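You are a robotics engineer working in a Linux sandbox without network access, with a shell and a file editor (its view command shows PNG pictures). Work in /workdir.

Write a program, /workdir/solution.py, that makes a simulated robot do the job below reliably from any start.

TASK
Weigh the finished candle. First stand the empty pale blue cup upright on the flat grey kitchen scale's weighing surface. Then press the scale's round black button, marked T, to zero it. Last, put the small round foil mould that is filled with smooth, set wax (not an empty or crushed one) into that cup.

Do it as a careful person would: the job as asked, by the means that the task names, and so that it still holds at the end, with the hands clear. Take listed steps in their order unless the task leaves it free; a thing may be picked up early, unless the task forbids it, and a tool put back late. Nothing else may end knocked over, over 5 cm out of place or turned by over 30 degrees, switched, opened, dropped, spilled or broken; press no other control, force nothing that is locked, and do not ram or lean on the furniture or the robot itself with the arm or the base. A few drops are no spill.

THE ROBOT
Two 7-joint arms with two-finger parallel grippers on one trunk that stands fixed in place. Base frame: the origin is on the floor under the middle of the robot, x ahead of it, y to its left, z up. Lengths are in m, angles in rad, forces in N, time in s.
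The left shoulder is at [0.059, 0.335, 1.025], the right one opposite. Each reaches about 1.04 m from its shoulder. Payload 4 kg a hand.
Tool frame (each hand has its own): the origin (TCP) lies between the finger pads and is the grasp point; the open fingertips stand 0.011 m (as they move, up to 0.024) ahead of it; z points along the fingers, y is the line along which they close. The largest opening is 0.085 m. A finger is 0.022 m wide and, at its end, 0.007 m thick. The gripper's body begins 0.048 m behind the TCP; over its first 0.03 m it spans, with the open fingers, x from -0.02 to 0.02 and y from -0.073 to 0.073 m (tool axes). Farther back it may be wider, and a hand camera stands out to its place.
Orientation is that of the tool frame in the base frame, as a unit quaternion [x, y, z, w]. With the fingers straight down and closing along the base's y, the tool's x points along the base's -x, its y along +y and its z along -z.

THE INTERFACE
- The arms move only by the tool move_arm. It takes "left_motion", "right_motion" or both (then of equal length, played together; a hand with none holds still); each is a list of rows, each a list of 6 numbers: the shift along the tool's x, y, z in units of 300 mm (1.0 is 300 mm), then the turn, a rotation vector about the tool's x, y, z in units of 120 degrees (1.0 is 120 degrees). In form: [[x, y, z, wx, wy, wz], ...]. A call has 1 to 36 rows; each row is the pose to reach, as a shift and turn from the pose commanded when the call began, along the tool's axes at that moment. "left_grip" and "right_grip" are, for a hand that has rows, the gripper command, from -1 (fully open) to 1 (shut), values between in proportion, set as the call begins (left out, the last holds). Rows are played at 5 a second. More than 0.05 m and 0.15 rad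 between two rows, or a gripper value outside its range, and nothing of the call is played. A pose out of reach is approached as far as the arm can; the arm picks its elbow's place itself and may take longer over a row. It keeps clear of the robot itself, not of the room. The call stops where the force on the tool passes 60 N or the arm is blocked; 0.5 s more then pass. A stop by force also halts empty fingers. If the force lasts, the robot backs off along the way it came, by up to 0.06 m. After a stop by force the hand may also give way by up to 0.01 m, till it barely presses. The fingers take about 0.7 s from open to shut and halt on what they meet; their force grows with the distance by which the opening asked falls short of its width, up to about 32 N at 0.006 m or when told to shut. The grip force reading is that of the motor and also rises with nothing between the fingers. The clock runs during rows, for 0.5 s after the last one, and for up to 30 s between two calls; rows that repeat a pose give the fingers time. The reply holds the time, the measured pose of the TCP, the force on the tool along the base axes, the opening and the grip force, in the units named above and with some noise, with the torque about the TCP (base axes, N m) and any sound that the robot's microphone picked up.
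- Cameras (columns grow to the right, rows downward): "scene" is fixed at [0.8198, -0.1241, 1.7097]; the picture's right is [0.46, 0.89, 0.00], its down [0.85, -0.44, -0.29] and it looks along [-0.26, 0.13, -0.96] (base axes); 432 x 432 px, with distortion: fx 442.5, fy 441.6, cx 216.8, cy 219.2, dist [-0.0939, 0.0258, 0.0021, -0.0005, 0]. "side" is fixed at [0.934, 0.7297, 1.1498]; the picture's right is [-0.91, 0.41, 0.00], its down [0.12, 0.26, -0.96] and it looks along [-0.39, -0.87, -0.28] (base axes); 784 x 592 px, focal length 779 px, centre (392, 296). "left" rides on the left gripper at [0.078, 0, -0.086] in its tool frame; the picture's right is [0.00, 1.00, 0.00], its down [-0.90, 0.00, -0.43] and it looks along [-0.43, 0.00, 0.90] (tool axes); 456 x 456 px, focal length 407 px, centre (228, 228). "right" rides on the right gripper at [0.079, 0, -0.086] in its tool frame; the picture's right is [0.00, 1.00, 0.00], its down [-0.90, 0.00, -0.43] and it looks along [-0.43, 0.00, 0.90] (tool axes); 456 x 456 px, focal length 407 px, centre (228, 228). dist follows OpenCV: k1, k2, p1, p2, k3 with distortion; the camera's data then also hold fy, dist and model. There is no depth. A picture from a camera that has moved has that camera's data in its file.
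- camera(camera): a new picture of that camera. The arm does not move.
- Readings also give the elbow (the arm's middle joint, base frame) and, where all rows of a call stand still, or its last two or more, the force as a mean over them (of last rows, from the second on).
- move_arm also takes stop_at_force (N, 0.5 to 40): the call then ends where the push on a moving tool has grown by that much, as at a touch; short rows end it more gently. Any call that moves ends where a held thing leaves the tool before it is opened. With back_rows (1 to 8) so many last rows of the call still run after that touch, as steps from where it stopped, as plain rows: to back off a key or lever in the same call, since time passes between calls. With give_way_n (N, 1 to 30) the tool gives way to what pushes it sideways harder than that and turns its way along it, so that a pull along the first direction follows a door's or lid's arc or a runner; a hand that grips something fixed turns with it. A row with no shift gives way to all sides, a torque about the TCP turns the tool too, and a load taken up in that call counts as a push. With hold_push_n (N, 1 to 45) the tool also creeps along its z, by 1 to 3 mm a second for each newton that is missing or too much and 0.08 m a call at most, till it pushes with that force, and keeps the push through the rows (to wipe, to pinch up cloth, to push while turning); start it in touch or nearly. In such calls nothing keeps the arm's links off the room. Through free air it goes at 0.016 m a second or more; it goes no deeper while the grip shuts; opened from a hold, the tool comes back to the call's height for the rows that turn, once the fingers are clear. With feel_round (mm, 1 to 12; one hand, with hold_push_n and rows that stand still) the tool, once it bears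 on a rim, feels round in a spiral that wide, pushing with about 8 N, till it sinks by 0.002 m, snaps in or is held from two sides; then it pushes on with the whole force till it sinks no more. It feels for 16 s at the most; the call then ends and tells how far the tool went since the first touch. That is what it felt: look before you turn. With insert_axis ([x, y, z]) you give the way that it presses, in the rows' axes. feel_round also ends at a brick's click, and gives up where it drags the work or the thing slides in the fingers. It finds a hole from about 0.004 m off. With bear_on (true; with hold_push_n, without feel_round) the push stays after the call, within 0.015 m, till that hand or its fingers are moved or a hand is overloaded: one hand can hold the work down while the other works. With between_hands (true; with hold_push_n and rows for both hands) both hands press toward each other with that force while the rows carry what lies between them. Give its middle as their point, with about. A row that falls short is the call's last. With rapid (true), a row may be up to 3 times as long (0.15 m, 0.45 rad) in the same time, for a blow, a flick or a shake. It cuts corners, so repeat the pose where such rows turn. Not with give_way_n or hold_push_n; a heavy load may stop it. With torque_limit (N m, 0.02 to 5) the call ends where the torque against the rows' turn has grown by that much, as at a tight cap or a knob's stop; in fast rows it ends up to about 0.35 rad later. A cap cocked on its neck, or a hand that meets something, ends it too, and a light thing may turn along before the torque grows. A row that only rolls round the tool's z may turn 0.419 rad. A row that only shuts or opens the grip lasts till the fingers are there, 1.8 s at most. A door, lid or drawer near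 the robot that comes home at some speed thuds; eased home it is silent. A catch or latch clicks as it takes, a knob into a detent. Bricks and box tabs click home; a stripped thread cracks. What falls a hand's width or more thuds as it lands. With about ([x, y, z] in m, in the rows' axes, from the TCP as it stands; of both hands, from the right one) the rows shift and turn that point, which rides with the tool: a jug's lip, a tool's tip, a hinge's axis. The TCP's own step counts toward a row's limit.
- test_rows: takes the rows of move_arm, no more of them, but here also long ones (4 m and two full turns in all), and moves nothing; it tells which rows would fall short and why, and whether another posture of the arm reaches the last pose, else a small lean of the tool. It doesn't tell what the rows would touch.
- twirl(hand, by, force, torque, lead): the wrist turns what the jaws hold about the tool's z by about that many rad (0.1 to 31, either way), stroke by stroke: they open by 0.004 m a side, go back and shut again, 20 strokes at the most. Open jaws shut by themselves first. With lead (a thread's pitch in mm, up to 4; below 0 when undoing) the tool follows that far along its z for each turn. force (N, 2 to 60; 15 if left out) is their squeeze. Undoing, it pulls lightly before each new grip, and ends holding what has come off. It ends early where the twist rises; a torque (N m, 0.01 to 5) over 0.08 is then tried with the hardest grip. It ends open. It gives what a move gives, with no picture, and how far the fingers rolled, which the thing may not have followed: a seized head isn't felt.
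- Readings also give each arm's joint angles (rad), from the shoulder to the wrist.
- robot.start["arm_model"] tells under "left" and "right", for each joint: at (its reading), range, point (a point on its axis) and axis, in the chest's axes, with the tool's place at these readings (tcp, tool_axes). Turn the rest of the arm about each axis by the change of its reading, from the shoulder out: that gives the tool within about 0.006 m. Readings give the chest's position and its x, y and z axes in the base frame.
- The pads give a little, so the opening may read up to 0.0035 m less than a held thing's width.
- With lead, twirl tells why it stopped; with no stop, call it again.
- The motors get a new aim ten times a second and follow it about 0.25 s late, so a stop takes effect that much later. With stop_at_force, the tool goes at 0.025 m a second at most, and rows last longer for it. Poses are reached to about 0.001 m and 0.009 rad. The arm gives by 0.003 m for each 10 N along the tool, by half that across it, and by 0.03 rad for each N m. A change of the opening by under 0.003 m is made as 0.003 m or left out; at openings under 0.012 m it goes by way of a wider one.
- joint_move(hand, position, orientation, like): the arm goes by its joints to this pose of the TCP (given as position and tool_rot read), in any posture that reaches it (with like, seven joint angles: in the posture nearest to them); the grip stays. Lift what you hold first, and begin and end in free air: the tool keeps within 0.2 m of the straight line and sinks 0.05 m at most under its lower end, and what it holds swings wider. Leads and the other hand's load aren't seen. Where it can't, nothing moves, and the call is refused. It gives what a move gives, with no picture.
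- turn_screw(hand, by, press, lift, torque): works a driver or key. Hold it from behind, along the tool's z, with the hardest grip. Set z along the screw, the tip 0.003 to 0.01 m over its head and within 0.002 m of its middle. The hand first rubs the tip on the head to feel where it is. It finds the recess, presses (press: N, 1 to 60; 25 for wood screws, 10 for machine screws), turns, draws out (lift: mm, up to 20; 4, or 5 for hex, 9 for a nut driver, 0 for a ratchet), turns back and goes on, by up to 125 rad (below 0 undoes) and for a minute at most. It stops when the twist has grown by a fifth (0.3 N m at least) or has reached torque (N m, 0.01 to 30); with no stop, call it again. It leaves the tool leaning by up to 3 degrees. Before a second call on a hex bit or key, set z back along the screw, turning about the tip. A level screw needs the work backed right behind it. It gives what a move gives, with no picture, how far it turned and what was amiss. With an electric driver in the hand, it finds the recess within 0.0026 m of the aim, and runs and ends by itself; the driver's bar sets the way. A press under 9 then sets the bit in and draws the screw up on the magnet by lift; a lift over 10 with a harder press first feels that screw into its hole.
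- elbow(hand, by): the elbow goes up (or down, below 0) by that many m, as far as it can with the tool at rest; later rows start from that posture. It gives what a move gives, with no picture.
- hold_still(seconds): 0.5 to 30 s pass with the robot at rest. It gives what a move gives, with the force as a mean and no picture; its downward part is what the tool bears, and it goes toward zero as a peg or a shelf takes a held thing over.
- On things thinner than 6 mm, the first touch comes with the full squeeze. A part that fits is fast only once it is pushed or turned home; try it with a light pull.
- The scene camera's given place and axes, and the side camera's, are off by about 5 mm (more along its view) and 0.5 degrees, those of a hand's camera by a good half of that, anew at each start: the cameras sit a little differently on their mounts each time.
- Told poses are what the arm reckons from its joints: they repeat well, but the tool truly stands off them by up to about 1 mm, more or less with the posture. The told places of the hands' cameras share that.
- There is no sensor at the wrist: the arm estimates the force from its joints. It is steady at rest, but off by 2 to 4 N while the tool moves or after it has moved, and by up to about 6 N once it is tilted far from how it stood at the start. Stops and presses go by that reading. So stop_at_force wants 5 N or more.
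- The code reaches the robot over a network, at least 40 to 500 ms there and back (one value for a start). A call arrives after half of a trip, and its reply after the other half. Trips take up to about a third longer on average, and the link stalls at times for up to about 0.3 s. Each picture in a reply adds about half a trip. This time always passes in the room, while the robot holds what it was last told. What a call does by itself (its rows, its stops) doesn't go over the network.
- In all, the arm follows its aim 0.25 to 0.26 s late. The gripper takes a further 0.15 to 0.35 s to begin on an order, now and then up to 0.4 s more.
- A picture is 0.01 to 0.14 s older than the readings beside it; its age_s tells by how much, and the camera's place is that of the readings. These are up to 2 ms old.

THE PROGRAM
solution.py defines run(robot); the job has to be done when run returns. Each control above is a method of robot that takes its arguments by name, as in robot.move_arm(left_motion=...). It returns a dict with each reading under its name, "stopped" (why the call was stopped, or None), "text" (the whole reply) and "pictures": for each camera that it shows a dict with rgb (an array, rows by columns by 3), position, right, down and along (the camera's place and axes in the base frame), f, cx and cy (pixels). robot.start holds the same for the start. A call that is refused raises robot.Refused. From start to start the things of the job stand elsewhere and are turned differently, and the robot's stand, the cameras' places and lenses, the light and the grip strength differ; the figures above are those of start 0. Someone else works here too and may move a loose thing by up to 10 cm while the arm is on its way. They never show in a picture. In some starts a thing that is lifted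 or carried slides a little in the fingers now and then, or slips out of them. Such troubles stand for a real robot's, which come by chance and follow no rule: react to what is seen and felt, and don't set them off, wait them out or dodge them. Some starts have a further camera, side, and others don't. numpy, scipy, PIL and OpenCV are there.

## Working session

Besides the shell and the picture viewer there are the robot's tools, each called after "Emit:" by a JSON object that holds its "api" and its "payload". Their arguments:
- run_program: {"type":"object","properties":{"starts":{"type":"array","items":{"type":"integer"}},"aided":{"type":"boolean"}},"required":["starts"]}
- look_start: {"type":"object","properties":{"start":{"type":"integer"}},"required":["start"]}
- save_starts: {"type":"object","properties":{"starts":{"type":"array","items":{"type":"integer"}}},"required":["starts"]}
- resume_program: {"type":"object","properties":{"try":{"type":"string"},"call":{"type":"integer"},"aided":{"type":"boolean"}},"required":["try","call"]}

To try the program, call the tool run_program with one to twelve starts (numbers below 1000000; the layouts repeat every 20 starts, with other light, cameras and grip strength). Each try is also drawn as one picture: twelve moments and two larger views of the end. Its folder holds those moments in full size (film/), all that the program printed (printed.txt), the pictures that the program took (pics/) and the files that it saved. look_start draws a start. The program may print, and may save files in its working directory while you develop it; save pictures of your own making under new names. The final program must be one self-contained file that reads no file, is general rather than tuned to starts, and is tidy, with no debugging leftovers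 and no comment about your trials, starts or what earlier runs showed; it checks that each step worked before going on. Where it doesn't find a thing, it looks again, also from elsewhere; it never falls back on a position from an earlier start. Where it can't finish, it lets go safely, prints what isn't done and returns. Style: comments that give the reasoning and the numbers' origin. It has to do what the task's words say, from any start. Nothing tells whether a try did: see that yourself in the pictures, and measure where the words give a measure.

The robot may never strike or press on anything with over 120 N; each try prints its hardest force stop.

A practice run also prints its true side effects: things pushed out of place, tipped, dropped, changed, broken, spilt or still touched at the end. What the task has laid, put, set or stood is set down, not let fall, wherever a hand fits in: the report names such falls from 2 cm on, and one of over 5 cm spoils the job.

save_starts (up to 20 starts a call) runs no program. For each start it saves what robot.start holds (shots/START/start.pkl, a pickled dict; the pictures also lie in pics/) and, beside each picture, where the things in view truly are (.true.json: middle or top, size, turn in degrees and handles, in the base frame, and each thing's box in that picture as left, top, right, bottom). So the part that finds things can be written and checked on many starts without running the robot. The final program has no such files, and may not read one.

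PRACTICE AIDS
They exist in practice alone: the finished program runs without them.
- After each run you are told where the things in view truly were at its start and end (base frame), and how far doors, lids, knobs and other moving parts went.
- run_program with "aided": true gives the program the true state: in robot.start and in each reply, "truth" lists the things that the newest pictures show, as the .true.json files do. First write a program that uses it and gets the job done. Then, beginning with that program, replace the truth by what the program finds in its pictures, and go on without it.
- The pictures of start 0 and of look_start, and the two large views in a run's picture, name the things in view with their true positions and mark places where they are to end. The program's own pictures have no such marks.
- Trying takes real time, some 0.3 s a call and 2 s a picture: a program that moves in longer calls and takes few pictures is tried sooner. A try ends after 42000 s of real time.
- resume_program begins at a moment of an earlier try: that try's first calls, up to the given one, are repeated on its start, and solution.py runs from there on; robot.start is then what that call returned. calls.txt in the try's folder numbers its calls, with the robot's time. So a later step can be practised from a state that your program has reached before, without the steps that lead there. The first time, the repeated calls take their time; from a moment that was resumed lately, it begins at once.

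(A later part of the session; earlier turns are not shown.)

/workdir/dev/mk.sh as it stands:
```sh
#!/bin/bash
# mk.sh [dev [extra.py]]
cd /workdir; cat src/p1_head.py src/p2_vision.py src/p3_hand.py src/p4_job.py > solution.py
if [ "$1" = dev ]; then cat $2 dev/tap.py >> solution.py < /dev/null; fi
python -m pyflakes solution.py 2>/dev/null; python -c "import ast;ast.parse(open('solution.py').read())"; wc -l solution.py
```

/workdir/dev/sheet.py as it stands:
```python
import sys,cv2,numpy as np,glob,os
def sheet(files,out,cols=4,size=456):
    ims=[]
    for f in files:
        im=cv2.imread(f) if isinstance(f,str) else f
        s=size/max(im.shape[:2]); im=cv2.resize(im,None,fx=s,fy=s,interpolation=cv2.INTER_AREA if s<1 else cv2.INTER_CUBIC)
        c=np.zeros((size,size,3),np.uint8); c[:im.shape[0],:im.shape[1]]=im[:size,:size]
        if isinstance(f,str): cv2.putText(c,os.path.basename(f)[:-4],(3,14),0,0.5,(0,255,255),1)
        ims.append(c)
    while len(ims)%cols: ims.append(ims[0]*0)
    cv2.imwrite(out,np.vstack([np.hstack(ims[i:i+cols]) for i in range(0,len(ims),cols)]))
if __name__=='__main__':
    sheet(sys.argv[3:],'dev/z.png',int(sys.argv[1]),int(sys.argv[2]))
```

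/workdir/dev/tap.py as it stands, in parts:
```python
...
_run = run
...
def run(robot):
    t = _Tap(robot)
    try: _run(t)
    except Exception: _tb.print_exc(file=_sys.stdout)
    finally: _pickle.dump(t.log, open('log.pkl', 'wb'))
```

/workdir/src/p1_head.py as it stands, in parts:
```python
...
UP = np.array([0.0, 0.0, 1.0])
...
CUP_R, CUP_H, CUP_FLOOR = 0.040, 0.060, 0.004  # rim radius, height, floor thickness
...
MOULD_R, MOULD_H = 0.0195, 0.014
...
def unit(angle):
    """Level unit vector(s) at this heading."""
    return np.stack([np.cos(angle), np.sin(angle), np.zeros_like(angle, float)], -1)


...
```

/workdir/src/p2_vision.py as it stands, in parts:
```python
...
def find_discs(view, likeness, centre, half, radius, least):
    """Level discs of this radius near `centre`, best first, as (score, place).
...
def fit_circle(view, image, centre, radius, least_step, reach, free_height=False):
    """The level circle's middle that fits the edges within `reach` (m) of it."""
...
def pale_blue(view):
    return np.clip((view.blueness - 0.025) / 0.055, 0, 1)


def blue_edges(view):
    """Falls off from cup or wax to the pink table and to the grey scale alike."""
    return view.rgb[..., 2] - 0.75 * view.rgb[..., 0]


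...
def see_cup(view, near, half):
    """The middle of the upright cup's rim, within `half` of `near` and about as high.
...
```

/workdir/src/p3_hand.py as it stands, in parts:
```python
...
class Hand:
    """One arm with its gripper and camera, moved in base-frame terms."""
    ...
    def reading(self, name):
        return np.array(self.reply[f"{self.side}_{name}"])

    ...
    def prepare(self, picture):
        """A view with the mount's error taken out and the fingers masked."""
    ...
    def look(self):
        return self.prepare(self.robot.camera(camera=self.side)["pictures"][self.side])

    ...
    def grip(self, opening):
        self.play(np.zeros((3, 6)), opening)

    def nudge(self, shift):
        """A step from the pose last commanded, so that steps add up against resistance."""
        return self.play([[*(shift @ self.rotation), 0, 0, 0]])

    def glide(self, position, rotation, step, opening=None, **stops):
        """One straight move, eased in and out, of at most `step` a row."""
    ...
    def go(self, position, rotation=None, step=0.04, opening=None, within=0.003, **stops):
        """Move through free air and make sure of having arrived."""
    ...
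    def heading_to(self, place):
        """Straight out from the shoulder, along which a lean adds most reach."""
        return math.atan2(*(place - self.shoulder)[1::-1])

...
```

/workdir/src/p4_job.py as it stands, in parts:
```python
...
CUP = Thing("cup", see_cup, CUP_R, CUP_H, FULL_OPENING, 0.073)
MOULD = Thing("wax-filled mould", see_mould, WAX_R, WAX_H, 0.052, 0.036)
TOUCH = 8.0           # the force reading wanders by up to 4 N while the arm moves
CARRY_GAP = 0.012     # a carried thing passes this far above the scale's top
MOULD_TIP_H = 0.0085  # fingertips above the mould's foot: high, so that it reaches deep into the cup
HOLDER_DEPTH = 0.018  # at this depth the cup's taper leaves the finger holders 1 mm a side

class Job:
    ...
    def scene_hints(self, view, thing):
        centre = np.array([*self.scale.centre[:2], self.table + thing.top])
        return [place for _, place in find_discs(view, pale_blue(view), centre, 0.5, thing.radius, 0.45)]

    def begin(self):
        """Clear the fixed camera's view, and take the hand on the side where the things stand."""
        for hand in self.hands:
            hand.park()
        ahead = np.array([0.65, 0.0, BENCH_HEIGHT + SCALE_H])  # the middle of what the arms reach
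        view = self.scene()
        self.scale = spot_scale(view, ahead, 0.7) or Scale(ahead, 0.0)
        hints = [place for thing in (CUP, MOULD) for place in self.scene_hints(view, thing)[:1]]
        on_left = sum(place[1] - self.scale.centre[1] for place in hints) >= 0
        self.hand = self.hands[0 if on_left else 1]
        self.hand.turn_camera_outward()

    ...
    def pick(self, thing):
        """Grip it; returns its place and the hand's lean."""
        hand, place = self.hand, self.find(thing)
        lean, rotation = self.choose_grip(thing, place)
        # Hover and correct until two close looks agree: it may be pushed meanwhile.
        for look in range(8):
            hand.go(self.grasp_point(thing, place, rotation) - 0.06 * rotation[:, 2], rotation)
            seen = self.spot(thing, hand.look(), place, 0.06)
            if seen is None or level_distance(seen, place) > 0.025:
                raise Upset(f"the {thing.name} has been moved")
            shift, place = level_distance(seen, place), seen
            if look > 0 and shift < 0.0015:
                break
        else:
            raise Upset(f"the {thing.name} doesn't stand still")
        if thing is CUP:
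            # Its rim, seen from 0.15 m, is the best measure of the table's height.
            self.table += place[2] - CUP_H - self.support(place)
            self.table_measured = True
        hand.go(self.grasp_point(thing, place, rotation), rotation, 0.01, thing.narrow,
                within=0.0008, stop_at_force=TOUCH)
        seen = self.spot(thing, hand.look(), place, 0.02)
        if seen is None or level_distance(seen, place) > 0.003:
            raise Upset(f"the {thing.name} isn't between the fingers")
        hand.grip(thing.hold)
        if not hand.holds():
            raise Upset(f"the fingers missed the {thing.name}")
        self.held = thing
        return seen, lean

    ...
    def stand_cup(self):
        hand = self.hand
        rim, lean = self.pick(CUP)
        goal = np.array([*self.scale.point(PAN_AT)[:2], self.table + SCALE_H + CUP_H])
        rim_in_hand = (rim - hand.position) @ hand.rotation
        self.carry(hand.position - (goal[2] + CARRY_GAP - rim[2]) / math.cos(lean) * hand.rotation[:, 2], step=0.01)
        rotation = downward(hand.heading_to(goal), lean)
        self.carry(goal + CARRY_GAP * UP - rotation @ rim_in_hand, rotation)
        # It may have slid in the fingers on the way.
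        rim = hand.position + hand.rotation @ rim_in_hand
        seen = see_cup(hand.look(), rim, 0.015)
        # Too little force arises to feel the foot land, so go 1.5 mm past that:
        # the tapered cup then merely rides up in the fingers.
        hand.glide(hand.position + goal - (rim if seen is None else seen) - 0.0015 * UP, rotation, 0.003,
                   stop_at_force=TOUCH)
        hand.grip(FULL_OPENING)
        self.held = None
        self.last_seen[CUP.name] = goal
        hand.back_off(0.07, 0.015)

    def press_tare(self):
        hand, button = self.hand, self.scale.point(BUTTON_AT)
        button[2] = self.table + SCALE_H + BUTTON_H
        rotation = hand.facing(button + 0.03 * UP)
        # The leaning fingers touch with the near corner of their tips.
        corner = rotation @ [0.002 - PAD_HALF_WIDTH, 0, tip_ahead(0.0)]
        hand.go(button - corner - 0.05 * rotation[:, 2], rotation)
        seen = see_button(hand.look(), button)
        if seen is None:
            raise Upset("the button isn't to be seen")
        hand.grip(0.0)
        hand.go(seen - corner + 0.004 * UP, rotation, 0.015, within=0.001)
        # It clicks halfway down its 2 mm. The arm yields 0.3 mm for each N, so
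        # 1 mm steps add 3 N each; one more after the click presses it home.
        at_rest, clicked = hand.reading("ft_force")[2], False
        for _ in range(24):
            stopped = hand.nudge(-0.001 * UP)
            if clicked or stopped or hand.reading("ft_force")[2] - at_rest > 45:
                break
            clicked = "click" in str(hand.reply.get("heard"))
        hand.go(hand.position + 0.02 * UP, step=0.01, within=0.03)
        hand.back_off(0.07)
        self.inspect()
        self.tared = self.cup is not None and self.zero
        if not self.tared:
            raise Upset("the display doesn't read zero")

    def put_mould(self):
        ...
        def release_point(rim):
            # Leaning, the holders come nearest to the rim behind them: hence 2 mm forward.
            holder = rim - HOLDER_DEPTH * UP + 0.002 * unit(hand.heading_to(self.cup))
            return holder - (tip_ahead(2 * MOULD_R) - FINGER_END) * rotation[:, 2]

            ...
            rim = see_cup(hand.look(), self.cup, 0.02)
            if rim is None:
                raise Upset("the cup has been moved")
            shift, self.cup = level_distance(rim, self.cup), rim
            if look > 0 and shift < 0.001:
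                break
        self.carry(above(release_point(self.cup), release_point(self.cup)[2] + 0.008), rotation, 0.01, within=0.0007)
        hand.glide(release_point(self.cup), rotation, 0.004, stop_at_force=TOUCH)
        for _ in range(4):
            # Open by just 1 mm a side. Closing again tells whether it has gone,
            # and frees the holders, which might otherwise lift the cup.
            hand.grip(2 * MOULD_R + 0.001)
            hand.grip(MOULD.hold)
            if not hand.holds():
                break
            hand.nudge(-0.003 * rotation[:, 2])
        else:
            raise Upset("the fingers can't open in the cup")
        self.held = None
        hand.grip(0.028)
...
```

View /workdir/runs/008_start1/film.png

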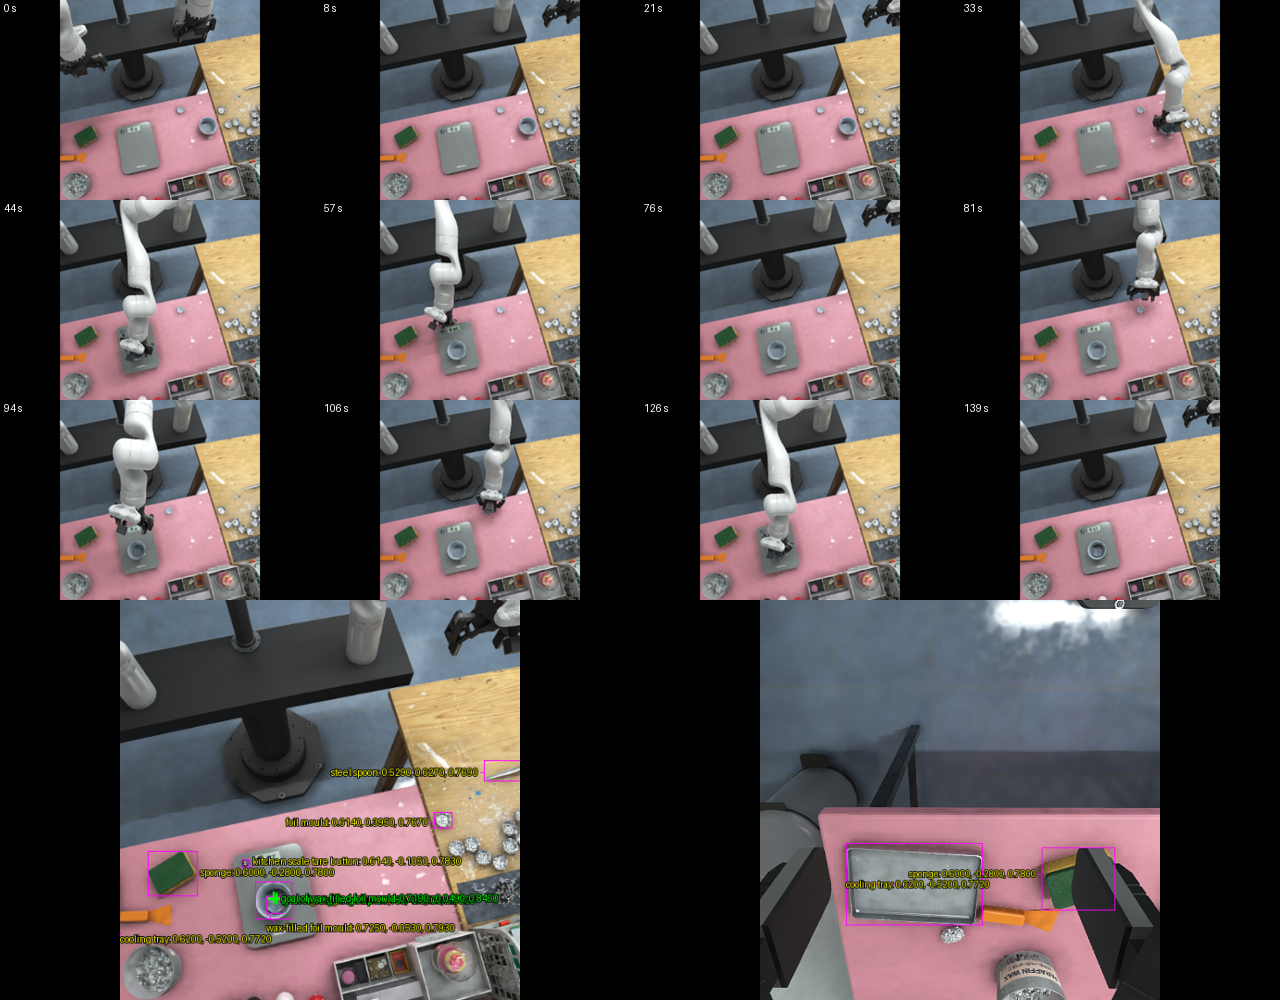

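```bash
cd /workdir; head -105 runs/008_start1/printed.txt | cut -c1-190; ls runs/008_start1 runs/008_start1/pics | head -50
```

```text
       measure_mount [-0.0008  0.0018 -0.0018  0.005 ]
       measure_mount [ 0.0025  0.0036 -0.002  -0.0007]
  1 t3.0 begin/park/go l n10 p[0.3546, 0.4475, 1.1048] F[0.4, -2.0, 0.1] w0.0852 0.1   
  2 t7.5 begin/park/go r n15 p[0.3499, -0.4556, 1.1049] F[0.6, 2.9, -0.5] w0.0852 0.2   
  3 begin/scene camera {'camera': 'scene'} ('weighing', [0.681, 0.292, 0.794], 0) ('wax-fill', [0.568, 0.192, 0.771], 0)
  4 t10.5 begin/turn_camera_outward l n11 p[0.3549, 0.4473, 1.1047] F[0.1, -1.0, 1.1] w0.0852 0.0   
  5 t15.9 inspect/views_of_scale/look_from_above/go l n24 p[0.6587, -0.034, 1.0537] F[0.2, -0.8, 0.7] w0.0852 0.0 ask 0.0850  
  6 inspect/views_of_scale/look_from_above/look camera {'camera': 'left'} ('weighing', [0.681, 0.292, 0.794], 0) ('wax-fill', [0.568, 0.192, 0.771], 0)
       see_button None
       see_button [ 0.615  -0.1045  0.7829]
       see_scale (array([ 0.7009, -0.0499,  0.7799]), np.float64(6.285))
       see_cup None
  7 t21.3 stand_cup/pick/find/hints/park/go l n24 p[0.3552, 0.4469, 1.1053] F[0.7, -4.2, 0.8] w0.0852 0.0   
  8 stand_cup/pick/find/hints/scene camera {'camera': 'scene'} ('weighing', [0.681, 0.292, 0.794], 0) ('wax-fill', [0.568, 0.192, 0.771], 0)
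  9 t24.9 stand_cup/pick/find/look_from_above/go l n15 p[0.6581, 0.2969, 1.0293] F[-0.6, -1.1, 1.5] w0.0852 0.2 ask 0.0850  
 10 stand_cup/pick/find/look_from_above/look camera {'camera': 'left'} ('weighing', [0.681, 0.292, 0.794], 0) ('wax-fill', [0.568, 0.192, 0.771], 0)
       see_cup [0.6817 0.2924 0.8245]
 11 t27.2 stand_cup/pick/go l n8 p[0.6602, 0.2935, 0.8703] F[-1.3, -0.5, 2.2] w0.0852 0.0   
 12 stand_cup/pick/look camera {'camera': 'left'} ('weighing', [0.681, 0.292, 0.794], 0) ('wax-fill', [0.568, 0.192, 0.771], 0)
       see_cup [0.6814 0.2925 0.8235]
 13 t28.4 stand_cup/pick/go l n3 p[0.6603, 0.2932, 0.869] F[-0.9, -0.5, 1.2] w0.0852 0.1   
 14 stand_cup/pick/look camera {'camera': 'left'} ('weighing', [0.681, 0.292, 0.794], 0) ('wax-fill', [0.568, 0.192, 0.771], 0)
       see_cup [0.6815 0.2924 0.8234]
 15 t32.2 stand_cup/pick/go l n12 p[0.6856, 0.2924, 0.8134] F[-1.2, -1.0, 2.2] w0.0852 0.1 ask 0.0850  
 16 t33.3 stand_cup/pick/go l n3 p[0.6861, 0.2922, 0.8152] F[-0.1, -1.7, 0.9] w0.0852 0.1   
 17 t34.5 stand_cup/pick/go l n3 p[0.6855, 0.2923, 0.8141] F[-1.0, -1.5, 1.5] w0.0852 0.1   
 18 stand_cup/pick/look camera {'camera': 'left'} ('weighing', [0.681, 0.292, 0.794], 0) ('wax-fill', [0.568, 0.192, 0.771], 0)
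       see_cup [0.6815 0.2922 0.8229]
 19 t36.6 stand_cup/pick/grip l n3 p[0.6861, 0.2923, 0.8152] F[0.0, -0.5, 4.1] w0.076 7.4 ask 0.0730  
 20 t38.8 stand_cup/carry/go l n8 p[0.6709, 0.2927, 0.8451] F[-0.6, 0.2, 1.7] w0.076 6.9   
 21 t43.9 stand_cup/carry/go l n23 p[0.7249, -0.0515, 0.8452] F[-0.5, -0.9, 1.7] w0.076 7.2   
 22 stand_cup/look camera {'camera': 'left'} ('weighing', [0.721, -0.049, 0.824], 0) ('wax-fill', [0.568, 0.192, 0.771], 0)
       see_cup None
 23 t46.4 stand_cup l n9 p[0.7236, -0.0517, 0.8332] F[1.4, -1.4, 3.8] w0.076 7.3   
 24 t47.9 stand_cup/grip l n3 p[0.7233, -0.052, 0.8322] F[0.5, -0.9, 2.7] w0.0852 0.0 ask 0.0850  
 25 t50.3 stand_cup/back_off/go l n9 p[0.6975, -0.0368, 0.8957] F[0.1, -0.6, 2.1] w0.0852 0.1   
 26 t52.4 inspect/views_of_scale/look_from_above/go l n8 p[0.6529, -0.0331, 1.0387] F[-0.8, -0.8, 0.3] w0.0852 0.0 ask 0.0850  
 27 inspect/views_of_scale/look_from_above/look camera {'camera': 'left'} ('weighing', [0.72, -0.05, 0.812], 0) ('wax-fill', [0.568, 0.192, 0.771], 0)
       see_button [ 0.6146 -0.1045  0.7828]
       see_scale (array([ 0.7005, -0.0498,  0.7798]), np.float64(0.002))
       see_cup [ 0.72   -0.0491  0.8425]
       reads_zero False
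       roughness 0.0123
 28 t55.1 press_tare/go l n10 p[0.5967, -0.09, 0.8544] F[0.0, 0.4, 2.5] w0.0852 0.0   
 29 press_tare/look camera {'camera': 'left'} ('weighing', [0.72, -0.05, 0.812], 0) ('wax-fill', [0.568, 0.192, 0.771], 0)
       see_button [ 0.6145 -0.1049  0.7844]
 30 t57.3 press_tare/grip l n3 p[0.5966, -0.09, 0.8544] F[0.0, 0.3, 2.0] w0.0 20.4 ask 0.0000  
 31 t59.2 press_tare/go l n7 p[0.613, -0.1041, 0.8132] F[-0.1, 0.2, 2.2] w0.0 20.6   
 32 t60.0 press_tare/nudge l n1 p[0.6131, -0.104, 0.8124] F[-0.7, -0.3, 2.3] w0.0 20.4   
 33 t60.7 press_tare/nudge l n1 p[0.613, -0.1042, 0.8111] F[-0.8, -0.6, 2.2] w0.0 19.9   
 34 t61.5 press_tare/nudge l n1 p[0.6131, -0.1043, 0.8102] F[-0.7, -0.8, 2.6] w0.0 15.2   
 35 t62.4 press_tare/nudge l n1 p[0.6131, -0.1042, 0.8098] F[-1.0, -0.8, 3.2] w0.0 15.6   
 36 t63.1 press_tare/nudge l n1 p[0.6129, -0.1042, 0.8094] F[-0.9, -0.7, 3.7] w0.0 14.7   click
 37 t63.9 press_tare/nudge l n1 p[0.613, -0.1043, 0.808] F[-1.2, -0.5, 4.2] w0.0 15.9   
 38 t65.6 press_tare/go l n6 p[0.6129, -0.1039, 0.8271] F[0.0, 0.1, 0.6] w0.0 20.4   
 39 t67.8 press_tare/back_off/go l n8 p[0.5896, -0.0855, 0.8909] F[-0.5, -0.4, 1.2] w0.0 20.4   
 40 t70.1 press_tare/inspect/views_of_scale/look_from_above/go l n9 p[0.653, -0.0325, 1.0386] F[-0.7, 0.6, 0.5] w0.0852 0.1 ask 0.0850  
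 41 press_tare/inspect/views_of_scale/look_from_above/look camera {'camera': 'left'} ('weighing', [0.72, -0.05, 0.812], 0) ('wax-fill', [0.568, 0.192, 0.771], 0)
       see_button [ 0.6149 -0.1046  0.7827]
       see_scale (array([ 0.7007, -0.0499,  0.7797]), np.float64(0.002))
       see_cup [ 0.7202 -0.0492  0.8421]
       reads_zero True
       roughness 0.0119
 42 t75.6 put_mould/pick/find/hints/park/go l n24 p[0.3526, 0.4457, 1.1047] F[-1.4, -2.5, -0.6] w0.0852 0.1   
 43 put_mould/pick/find/hints/scene camera {'camera': 'scene'} ('weighing', [0.72, -0.05, 0.812], 0) ('wax-fill', [0.568, 0.192, 0.771], 0)
 44 t79.2 put_mould/pick/find/look_from_above/go l n15 p[0.5451, 0.2014, 0.9848] F[-1.9, -0.3, 1.4] w0.0852 0.1 ask 0.0850  
 45 put_mould/pick/find/look_from_above/look camera {'camera': 'left'} ('weighing', [0.72, -0.05, 0.812], 0) ('wax-fill', [0.568, 0.192, 0.771], 0)
       roughness 0.0187
       see_mould [0.5691 0.192  0.7759]
 46 t81.5 put_mould/pick/go l n8 p[0.5358, 0.2015, 0.8457] F[0.6, -0.1, 2.1] w0.0852 0.0   
 47 put_mould/pick/look camera {'camera': 'left'} ('weighing', [0.72, -0.05, 0.812], 0) ('wax-fill', [0.568, 0.192, 0.771], 0)
       roughness 0.0239
       see_mould [0.5685 0.1924 0.7759]
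 48 t82.7 put_mould/pick/go l n3 p[0.5348, 0.2008, 0.8461] F[0.3, -0.1, 0.7] w0.0852 0.1   
 49 put_mould/pick/look camera {'camera': 'left'} ('weighing', [0.72, -0.05, 0.812], 0) ('wax-fill', [0.568, 0.192, 0.771], 0)
       roughness 0.0224
       see_mould [0.5682 0.1926 0.7759]
 50 t86.4 put_mould/pick/go l n11 p[0.5592, 0.1956, 0.7917] F[-1.2, -0.5, 0.8] w0.052 0.1 ask 0.0520  
 51 put_mould/pick/look camera {'camera': 'left'} ('weighing', [0.72, -0.05, 0.812], 0) ('wax-fill', [0.561, 0.136, 0.771], 0)
       see_mould None
Looking again, as the wax-filled mould isn't between the fingers.
 52 t87.6 let_go/grip l n3 p[0.5592, 0.1956, 0.7919] F[-1.2, -0.4, 0.6] w0.052 0.0 ask 0.0520  
 53 t90.4 let_go l n11 p[0.5128, 0.2074, 0.8937] F[0.7, -1.3, 1.4] w0.052 0.0   
 54 t93.7 inspect/views_of_scale/look_from_above/go l n14 p[0.6533, -0.0332, 1.0392] F[-0.3, -0.4, 1.4] w0.0852 0.1 ask 0.0850  
 55 inspect/views_of_scale/look_from_above/look camera {'camera': 'left'} ('weighing', [0.72, -0.05, 0.812], 0) ('wax-fill', [0.561, 0.136, 0.771], 0)
       see_button [ 0.6148 -0.1046  0.7828]
       see_scale (array([ 0.7006, -0.05  ,  0.7798]), np.float64(0.002))
       see_cup [ 0.7201 -0.0492  0.8423]
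       reads_zero True
       roughness 0.012
 56 t97.0 put_mould/pick/find/look_from_above/go l n13 p[0.5371, 0.2012, 0.9839] F[-1.0, -1.8, 0.8] w0.0852 0.1 ask 0.0850  
 57 put_mould/pick/find/look_from_above/look camera {'camera': 'left'} ('weighing', [0.72, -0.05, 0.812], 0) ('wax-fill', [0.561, 0.136, 0.771], 0)
       roughness 0.0184
       see_mould [0.5615 0.1357 0.7759]
 58 t99.2 put_mould/pick/go l n8 p[0.5299, 0.1492, 0.8458] F[-0.2, -0.1, 2.1] w0.0852 0.1   
 59 put_mould/pick/look camera {'camera': 'left'} ('weighing', [0.72, -0.05, 0.812], 0) ('wax-fill', [0.561, 0.136, 0.771], 0)
       roughness 0.0204
       see_mould [0.5608 0.1364 0.7759]
 60 t100.5 put_mould/pick/go l n3 p[0.528, 0.1485, 0.8458] F[-0.2, -0.7, 2.5] w0.0852 0.2   
 61 put_mould/pick/look camera {'camera': 'left'} ('weighing', [0.72, -0.05, 0.812], 0) ('wax-fill', [0.561, 0.136, 0.771], 0)
       roughness 0.0223
       see_mould [0.5611 0.1366 0.7759]
 62 t104.2 put_mould/pick/go l n12 p[0.5524, 0.1397, 0.7921] F[0.1, -0.8, 2.0] w0.052 0.1 ask 0.0520  
 63 put_mould/pick/look camera {'camera': 'left'} ('weighing', [0.72, -0.05, 0.812], 0) ('wax-fill', [0.561, 0.136, 0.771], 0)
       roughness 0.0187
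runs/008_start1:
calls.txt
film
film.png
log.pkl
pics
printed.txt
solution.py

runs/008_start1/pics:
000_left.json
000_left.png
000_right.json
000_right.png
000_scene.json
000_scene.png
000_side.json
000_side.png
004_scene.json
004_scene.png
008_left.json
008_left.png
011_scene.json
011_scene.png
013_left.json
013_left.png
016_left.json
016_left.png
018_left.json
018_left.png
023_left.json
023_left.png
029_left.json
029_left.png
035_left.json
035_left.png
037_left.json
037_left.png
052_left.json
052_left.png
055_scene.json
055_scene.png
057_left.json
057_left.png
060_left.json
060_left.png
062_left.json
062_left.png
064_left.json
064_left.png
```

```bash
cd /workdir; cat > dev/lg.py <<'EOF'
import pickle,sys,numpy as np
run=sys.argv[1]; a,b=int(sys.argv[2]),int(sys.argv[3])
log=pickle.load(open(f'runs/{run}/log.pkl','rb'))
for i,(tag,k,r) in list(enumerate(log))[a:b]:
    t=r.get('truth') or []
    if isinstance(t,dict): t=t['things']
    h='right' if 'right_motion' in k else 'left'
    g=k.get(h+'_grip')
    print(i,r.get('clock'),tag[-25:],r.get(h+'_position'),r.get(h+'_ft_force'),r.get(h+'_opening'),r.get(h+'_finger_force'),None if g is None else round((1-g)*0.0425,4),r.get('heard') or '',r.get('stopped') or '',*[(x['name'][:3],x['centre'],x['tilt']) if 'tilt' in x else x.get('now') for x in t if x['name'] in ('weighing cup','wax-filled foil mould','kitchen scale tare button')])
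EOF
python dev/lg.py 008_start1 73 82; python dev/lg.py 008_start3 66 75;  python dev/lg.py 008_start2 60 66; python dev/lg.py 008_start2 27 40; python dev/lg.py 008_start3 29 42
```

```text
73 120.0 put_mould/carry/go [0.7144, -0.0459, 0.8413] [-0.2, -0.3, 3.0] 0.0388 19.3 None   ('wei', [0.72, -0.049, 0.812], 0) -0.0 ('wax', [0.722, -0.051, 0.82], 1)
74 121.7 put_mould [0.718, -0.0479, 0.8329] [0.6, -1.1, 2.3] 0.0388 19.5 None   ('wei', [0.72, -0.049, 0.812], 0) -0.0 ('wax', [0.726, -0.052, 0.812], 0)
75 122.9 put_mould/grip [0.7184, -0.0481, 0.8336] [1.1, -1.9, 2.8] 0.0396 0.1 0.04   ('wei', [0.72, -0.049, 0.812], 0) -0.0 ('wax', [0.726, -0.052, 0.812], 1)
76 124.6 put_mould/grip [0.7182, -0.048, 0.8333] [0.9, -1.8, 2.1] 0.0388 18.9 0.036   ('wei', [0.72, -0.049, 0.812], 0) -0.0 ('wax', [0.726, -0.053, 0.811], 1)
77 125.3 put_mould/nudge [0.717, -0.0478, 0.8362] [0.4, -1.2, 1.1] 0.0388 18.8 None   ('wei', [0.72, -0.049, 0.812], 0) -0.0 ('wax', [0.725, -0.052, 0.814], 1)
78 126.5 put_mould/grip [0.7172, -0.0478, 0.8357] [1.0, -0.4, 0.9] 0.0384 0.1 0.04   ('wei', [0.719, -0.049, 0.812], 0) -0.0 ('wax', [0.725, -0.053, 0.793], 0)
79 127.6 put_mould/grip [0.7172, -0.0478, 0.8358] [1.1, -0.5, 0.7] 0.0352 0.1 0.036   ('wei', [0.719, -0.049, 0.812], 0) -0.0 ('wax', [0.725, -0.053, 0.793], 0)
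80 129.0 put_mould/grip [0.7172, -0.0478, 0.8358] [1.0, -0.5, 0.7] 0.0284 0.1 0.028   ('wei', [0.719, -0.049, 0.812], 0) -0.0 ('wax', [0.725, -0.053, 0.793], 0)
81 131.7 put_mould/back_off/go [0.6909, -0.0328, 0.8994] [-0.8, 0.9, 2.4] 0.0284 0.0 None   ('wei', [0.719, -0.049, 0.812], 0) -0.0 ('wax', [0.725, -0.053, 0.793], 0)
66 114.6 put_mould/carry/go [0.7139, -0.0474, 0.8429] [0.8, -0.2, -0.9] 0.0387 17.4 None   ('wei', [0.718, -0.05, 0.812], 0) -0.0 ('wax', [0.721, -0.052, 0.821], 1)
67 116.3 put_mould [0.7174, -0.0494, 0.8355] [0.2, -0.5, -0.6] 0.0387 17.1 None   ('wei', [0.718, -0.05, 0.812], 0) -0.0 ('wax', [0.725, -0.054, 0.813], 0)
68 117.5 put_mould/grip [0.7174, -0.0494, 0.8358] [0.5, 0.0, 0.4] 0.0413 0.0 0.04   ('wei', [0.718, -0.05, 0.812], 0) -0.0 ('wax', [0.724, -0.054, 0.812], 1)
69 119.1 put_mould/grip [0.7173, -0.0493, 0.8355] [0.4, 0.3, -0.1] 0.0387 17.8 0.036   ('wei', [0.718, -0.05, 0.812], 0) -0.0 ('wax', [0.724, -0.054, 0.811], 0)
70 119.8 put_mould/nudge [0.7163, -0.0489, 0.8381] [0.8, 0.1, -0.4] 0.0387 18.0 None   ('wei', [0.718, -0.05, 0.812], 0) -0.0 ('wax', [0.723, -0.053, 0.814], 0)
71 121.8 put_mould/grip [0.7165, -0.0487, 0.838] [0.0, -0.9, -0.7] 0.04 0.1 0.04   ('wei', [0.716, -0.049, 0.813], 0) -0.0 ('wax', [0.722, -0.053, 0.793], 0)
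72 123.2 put_mould/grip [0.7166, -0.0488, 0.8381] [0.3, -0.9, -0.5] 0.036 0.0 0.036   ('wei', [0.717, -0.049, 0.812], 0) -0.0 ('wax', [0.722, -0.053, 0.793], 0)
73 124.7 put_mould/grip [0.7165, -0.0488, 0.838] [0.2, -0.9, -0.4] 0.028 0.1 0.028   ('wei', [0.717, -0.049, 0.812], 0) -0.0 ('wax', [0.722, -0.053, 0.793], 0)
74 127.5 put_mould/back_off/go [0.6908, -0.0335, 0.9023] [0.0, -0.7, -1.1] 0.028 0.1 None   ('wei', [0.717, -0.049, 0.812], 0) -0.0 ('wax', [0.722, -0.053, 0.793], 0)
60 106.4 put_mould/carry/go [0.7127, -0.0466, 0.8427] [-0.9, 1.0, -0.4] 0.0384 17.3 None   ('wei', [0.718, -0.05, 0.812], 0) -0.0 ('wax', [0.72, -0.052, 0.821], 1)
61 108.2 put_mould [0.716, -0.0499, 0.8348] [-1.1, 0.4, -0.7] 0.0384 17.8 None   ('wei', [0.717, -0.051, 0.812], 0) -0.0 ('wax', [0.724, -0.055, 0.813], 0)
62 109.4 put_mould/grip [0.716, -0.0499, 0.8357] [-0.5, 0.4, 0.5] 0.04 0.0 0.04   ('wei', [0.717, -0.051, 0.812], 0) -0.0 ('wax', [0.724, -0.054, 0.793], 0)
63 111.5 put_mould/grip [0.7158, -0.0499, 0.8354] [-1.5, 0.3, 0.0] 0.0367 0.2 0.036   ('wei', [0.717, -0.051, 0.812], 0) -0.0 ('wax', [0.724, -0.054, 0.793], 0)
64 113.1 put_mould/grip [0.7158, -0.0499, 0.8354] [-1.5, 0.3, 0.1] 0.0281 0.1 0.028   ('wei', [0.717, -0.051, 0.812], 0) -0.0 ('wax', [0.724, -0.054, 0.793], 0)
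65 115.9 put_mould/back_off/go [0.6904, -0.0347, 0.8983] [0.1, 1.4, -0.8] 0.0281 0.0 None   ('wei', [0.717, -0.051, 0.812], 0) -0.0 ('wax', [0.724, -0.054, 0.793], 0)
27 57.5 press_tare/go [0.5969, -0.0907, 0.855] [-0.2, 1.7, -0.5] 0.0852 0.1 None   ('wei', [0.718, -0.05, 0.812], 0) -0.0 ('wax', [0.543, 0.053, 0.771], 0)
28 None press_tare/look None None None None None   ('wei', [0.718, -0.05, 0.812], 0) -0.0 ('wax', [0.543, 0.053, 0.771], 0)
29 60.0 press_tare/grip [0.5967, -0.0907, 0.855] [-0.1, 1.7, -0.5] 0.0 31.7 0.0   ('wei', [0.718, -0.05, 0.812], 0) -0.0 ('wax', [0.543, 0.053, 0.771], 0)
30 62.0 press_tare/go [0.6129, -0.1043, 0.8145] [0.1, 1.4, -0.1] 0.0 31.2 None   ('wei', [0.718, -0.05, 0.812], 0) -0.0 ('wax', [0.543, 0.053, 0.771], 0)
31 62.8 press_tare/nudge [0.613, -0.1042, 0.8134] [0.1, 1.4, -0.4] 0.0 31.1 None   ('wei', [0.718, -0.05, 0.812], 0) -0.0 ('wax', [0.543, 0.053, 0.771], 0)
32 63.6 press_tare/nudge [0.6131, -0.1042, 0.8122] [-0.2, 1.3, -0.5] 0.0 31.4 None   ('wei', [0.718, -0.05, 0.812], 0) -0.0 ('wax', [0.543, 0.053, 0.771], 0)
33 64.4 press_tare/nudge [0.6131, -0.1043, 0.8111] [0.0, 1.0, 0.0] 0.0 31.1 None   ('wei', [0.718, -0.05, 0.812], 0) -0.0 ('wax', [0.543, 0.053, 0.771], 0)
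34 65.2 press_tare/nudge [0.6134, -0.1043, 0.8107] [0.0, 1.1, 1.2] 0.0 29.1 None   ('wei', [0.718, -0.05, 0.812], 0) 0.0001 ('wax', [0.543, 0.053, 0.771], 0)
35 66.2 press_tare/nudge [0.6132, -0.1042, 0.8098] [0.1, 1.1, 1.8] 0.0 29.0 None click  ('wei', [0.718, -0.05, 0.812], 0) 0.0009 ('wax', [0.543, 0.053, 0.771], 0)
36 67.0 press_tare/nudge [0.6132, -0.1042, 0.8094] [0.2, 0.9, 2.2] 0.0 29.5 None   ('wei', [0.718, -0.05, 0.812], 0) 0.0013 ('wax', [0.543, 0.053, 0.771], 0)
37 68.7 press_tare/go [0.6138, -0.1041, 0.8283] [0.0, 0.4, -0.8] 0.0 30.9 None   ('wei', [0.718, -0.05, 0.812], 0) -0.0 ('wax', [0.543, 0.053, 0.771], 0)
38 71.0 press_tare/back_off/go [0.5899, -0.0858, 0.8915] [-0.1, 0.7, 0.3] 0.0 31.3 None   ('wei', [0.718, -0.05, 0.812], 0) -0.0 ('wax', [0.543, 0.053, 0.771], 0)
39 73.4 _scale/look_from_above/go [0.654, -0.0325, 1.0404] [-0.2, 1.2, -1.3] 0.0852 0.1 0.085   ('wei', [0.718, -0.05, 0.812], 0) -0.0 ('wax', [0.543, 0.053, 0.771], 0)
29 58.9 stand_cup [0.7238, -0.0528, 0.8352] [0.9, 0.7, 2.5] 0.076 6.6 None   ('wei', [0.719, -0.05, 0.812], 0) -0.0 ('wax', [0.664, 0.111, 0.771], 0)
30 60.4 stand_cup/grip [0.7231, -0.0528, 0.8335] [-0.9, -0.5, -0.2] 0.0853 0.1 0.085   ('wei', [0.718, -0.05, 0.812], 0) -0.0 ('wax', [0.664, 0.111, 0.771], 0)
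31 63.0 stand_cup/back_off/go [0.6976, -0.0376, 0.8974] [-0.3, 0.6, 0.1] 0.0853 0.0 None   ('wei', [0.718, -0.05, 0.812], 0) -0.0 ('wax', [0.664, 0.111, 0.771], 0)
32 65.2 _scale/look_from_above/go [0.654, -0.0326, 1.0401] [0.0, 0.4, -1.8] 0.0853 0.0 0.085   ('wei', [0.718, -0.05, 0.812], 0) -0.0 ('wax', [0.664, 0.111, 0.771], 0)
33 None cale/look_from_above/look None None None None None   ('wei', [0.718, -0.05, 0.812], 0) -0.0 ('wax', [0.664, 0.111, 0.771], 0)
34 67.8 press_tare/go [0.5961, -0.09, 0.8564] [0.1, -0.4, 0.4] 0.0853 0.0 None   ('wei', [0.718, -0.05, 0.812], 0) -0.0 ('wax', [0.664, 0.111, 0.771], 0)
35 None press_tare/look None None None None None   ('wei', [0.718, -0.05, 0.812], 0) -0.0 ('wax', [0.664, 0.111, 0.771], 0)
36 70.4 press_tare/grip [0.5963, -0.09, 0.8566] [1.4, 0.0, -0.9] 0.0 25.1 0.0   ('wei', [0.718, -0.05, 0.812], 0) -0.0 ('wax', [0.664, 0.111, 0.771], 0)
37 72.3 press_tare/go [0.614, -0.1044, 0.8144] [0.2, 0.4, 0.0] 0.0 25.0 None   ('wei', [0.718, -0.05, 0.812], 0) -0.0 ('wax', [0.664, 0.111, 0.771], 0)
38 73.1 press_tare/nudge [0.6141, -0.1043, 0.8135] [0.6, 0.8, -0.6] 0.0 24.6 None   ('wei', [0.718, -0.05, 0.812], 0) -0.0 ('wax', [0.664, 0.111, 0.771], 0)
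39 73.8 press_tare/nudge [0.6139, -0.1041, 0.8123] [0.7, 0.5, -0.1] 0.0 25.0 None   ('wei', [0.718, -0.05, 0.812], 0) -0.0 ('wax', [0.664, 0.111, 0.771], 0)
40 74.6 press_tare/nudge [0.6141, -0.1042, 0.8115] [0.6, -0.1, 0.3] 0.0 21.9 None   ('wei', [0.718, -0.05, 0.812], 0) 0.0 ('wax', [0.664, 0.111, 0.771], 0)
41 75.5 press_tare/nudge [0.6139, -0.1046, 0.8108] [-0.5, 0.8, 0.6] 0.0 22.1 None click  ('wei', [0.718, -0.05, 0.812], 0) 0.0008 ('wax', [0.664, 0.111, 0.771], 0)
```

```bash
cd /workdir; cat > dev/rp.py <<'EOF'
import sys,pickle,json,time,glob,os,numpy as np,cv2
sys.path.insert(0,'/workdir/dev')
exec(''.join(open(f'/workdir/src/{p}.py').read() for p in ('p1_head','p2_vision','p3_hand','p4_job')))
from sheet import sheet
np.set_printoptions(linewidth=200,suppress=True,precision=2)
class Fake: pass
def things(r):
    t=r.get('truth') or []
    if isinstance(t,dict): t=t['things']
    return {x['name']:x for x in t}
def views(run):
    log=pickle.load(open(f'/workdir/runs/{run}/log.pkl','rb')); f=Fake(); f.start=log[0][2]
    hands={}; last=f.start
    for i,(tag,k,r) in enumerate(log):
        if 'left_position' in r: last=r
        c=k.get('camera')
        if c in('left','right'):
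            if c not in hands: hands[c]=Hand(f,c)
            h=hands[c]; h.reply=last
            yield i,tag,h.prepare(r['pictures'][c]),things(r),h
def bgr(v): return np.ascontiguousarray(v.rgb[:,:,::-1].astype('uint8'))
def gray3(a,lo,hi): return cv2.cvtColor((np.clip((a-lo)/(hi-lo),0,1)*255).astype('uint8'),cv2.COLOR_GRAY2BGR)
EOF
cat > dev/t_h.py <<'EOF'
exec(open('/workdir/dev/rp.py').read())
ims=[]
for run in ('008_start1','008_start2','008_start3'):
    for i,tag,v,th,h in views(run):
        if tag=='stand_cup/look':
            c=np.array(th['weighing cup']['centre'])+[0,0,0.03]
            L=find_discs(v,pale_blue(v),c,0.015,CUP_R,0.1); print(run,v.neutral,[(round(a,2),1000*(p-c)) for a,p in L])
            f=fit_circle(v,blue_edges(v),c,CUP_R,5,0.008,free_height=True); print(f and (1000*(f[0]-c),f[1]))
            ims+=[bgr(v),gray3(v.blueness,-0.1,0.2),gray3(blue_edges(v),0,80),gray3(v.usable,0,1)]
sheet(ims,'dev/z.png',4,400)
EOF
python dev/t_h.py
```

```text
008_start1 -0.009034299850463862 [(np.float32(0.67), array([ 4., -1.,  0.]))]
(array([0.63, 0.67, 2.27]), 0.3194444444444444)
008_start2 0.04933700561523438 [(np.float32(0.64), array([ 4., -1.,  0.]))]
(array([ 0.84, -0.69, -3.54]), 0.3472222222222222)
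008_start3 -0.01975622177124023 [(np.float32(0.64), array([ 4., -1.,  0.]))]
(array([ 1.32,  0.3 , -1.51]), 0.3472222222222222)
```

View /workdir/dev/z.png

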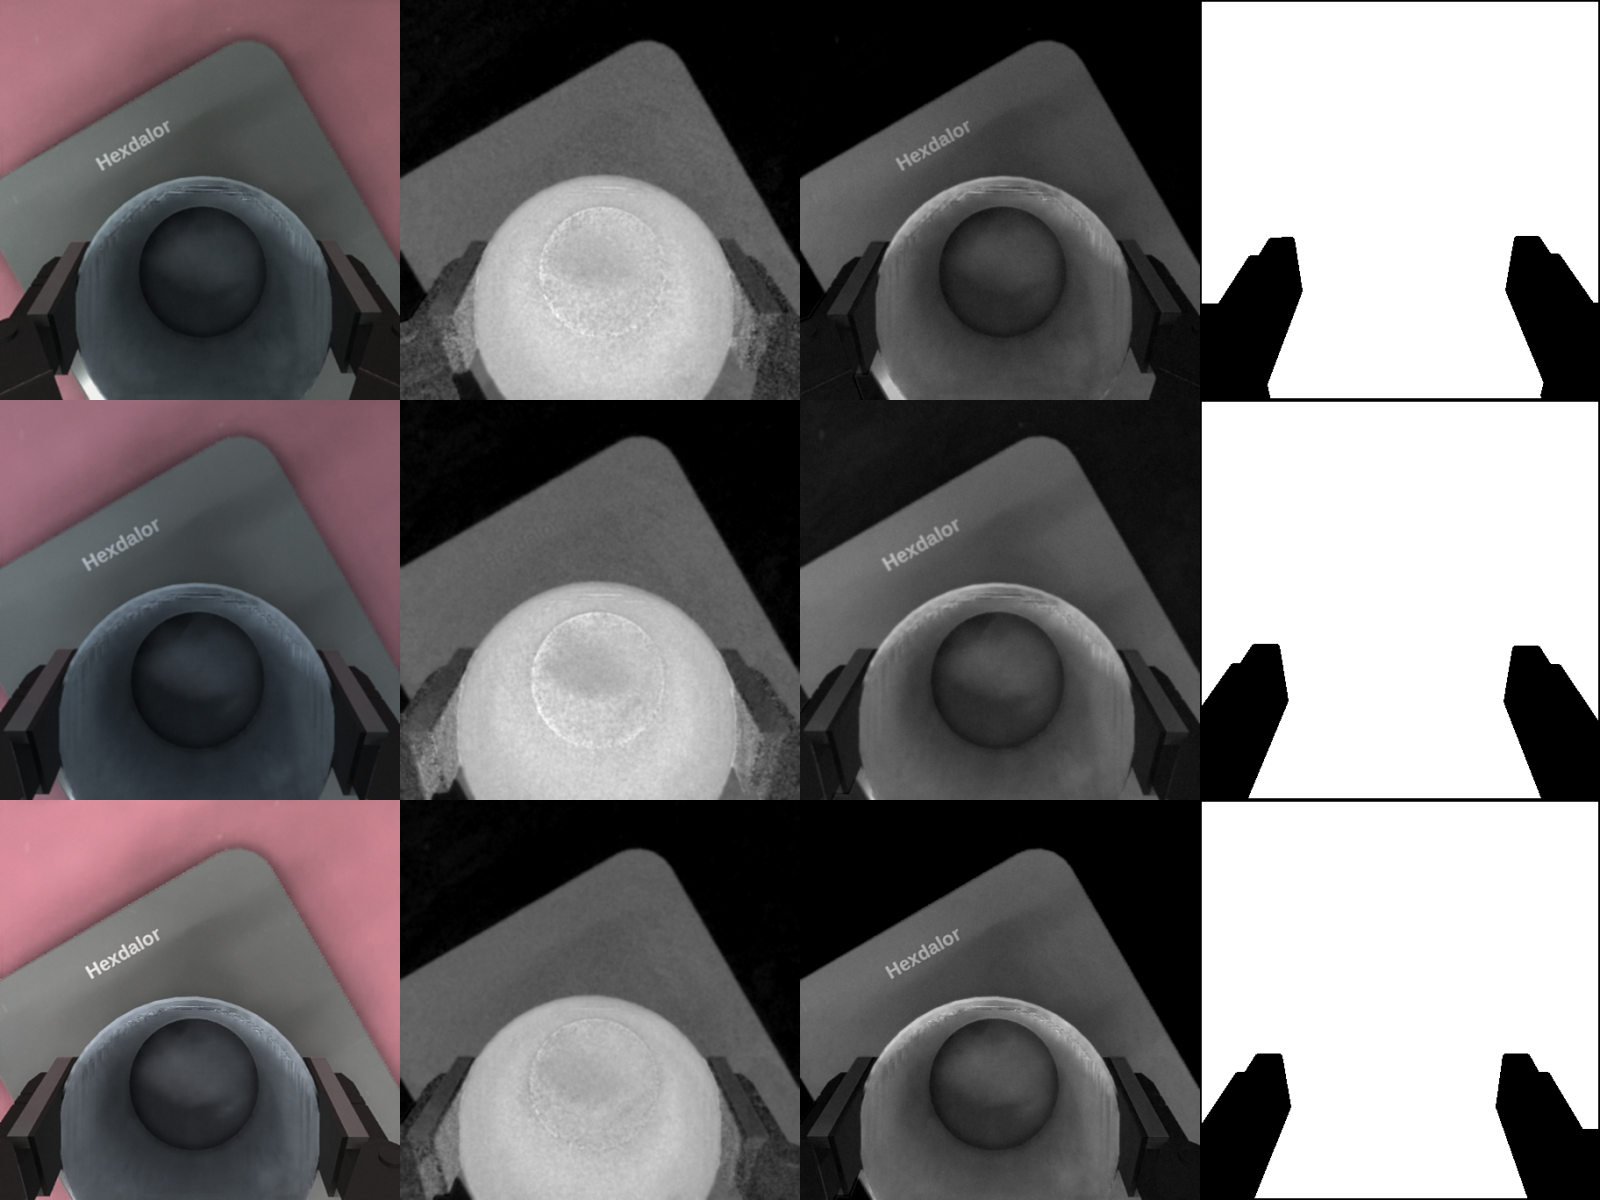

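```bash
cd /workdir; python - <<'EOF'
s=open('src/p4_job.py').read()
s=s.replace('''        hints = [place for thing in (CUP, MOULD) for place in self.scene_hints(view, thing)[:1]]
        on_left = sum(place[1] - self.scale.centre[1] for place in hints) >= 0
''','''        self.last_seen = {thing.name: place for thing in (CUP, MOULD)
                          for place in self.scene_hints(view, thing)[:1]}
        on_left = sum(place[1] - self.scale.centre[1] for place in self.last_seen.values()) >= 0
''')
s=s.replace('''        # It may have slid in the fingers on the way.
        rim = hand.position + hand.rotation @ rim_in_hand
        seen = see_cup(hand.look(), rim, 0.015)
''','''        hand.look()
''')
s=s.replace('''hand.glide(hand.position + goal - (rim if seen is None else seen) - 0.0015 * UP, rotation, 0.003,
                   stop_at_force=TOUCH)''','''hand.glide(goal - 0.0015 * UP - rotation @ rim_in_hand, rotation, 0.004, stop_at_force=TOUCH)''')
s=s.replace('CARRY_GAP = 0.012 ','CARRY_GAP = 0.016 ')
s=s.replace('HOLDER_DEPTH = 0.018','HOLDER_DEPTH = 0.017')
s=s.replace('+ 0.002 * unit(hand.heading_to(self.cup))','+ 0.0035 * unit(hand.heading_to(self.cup))')
s=s.replace('''        for _ in range(4):
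            # Open by just 1 mm a side.''','''        for play in (0.002, 0.003, 0.004, 0.006):
            # Open by just 1 mm a side.''').replace('hand.grip(2 * MOULD_R + 0.001)','hand.grip(2 * MOULD_R + play)')
a=s.index('        # It clicks halfway'); b=s.index('        hand.go(hand.position + 0.02 * UP')
s=s[:a]+'''        # It clicks halfway down its 2 mm. The arm yields 0.3 mm for each N, so
        # a 1 mm step adds 3 N at most, and 2.5 mm more press it gently home.
        at_rest = hand.reading("ft_force")[2]
        for _ in range(24):
            if hand.nudge(-0.001 * UP) or hand.reading("ft_force")[2] - at_rest > 45:
                break
            if "click" in str(hand.reply.get("heard")):
                hand.nudge(-0.0025 * UP)
                break
'''+s[b:]
open('src/p4_job.py','w').write(s)
s=open('dev/tap.py').read()
s=s.replace("    try: _run(t)\n    except Exception: _tb.print_exc(file=_sys.stdout)\n    finally: _pickle.dump(t.log, open('log.pkl', 'wb'))",
"""    import io, contextlib
    buf = io.StringIO()
    with contextlib.redirect_stdout(buf):
        try: _run(t)
        except Exception: _tb.print_exc(file=_sys.stdout)
    _pickle.dump(t.log, open('log.pkl', 'wb')); open('trace.txt', 'w').write(buf.getvalue())
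    print(*[l[:170] for l in buf.getvalue().splitlines() if not l[:4].strip().isdigit() and not l.startswith('    ') or 'left the tool' in l or 'thud' in l], sep='\\n')""")
open('dev/tap.py','w').write(s)
EOF
dev/mk.sh dev
```

```text
936 solution.py
```

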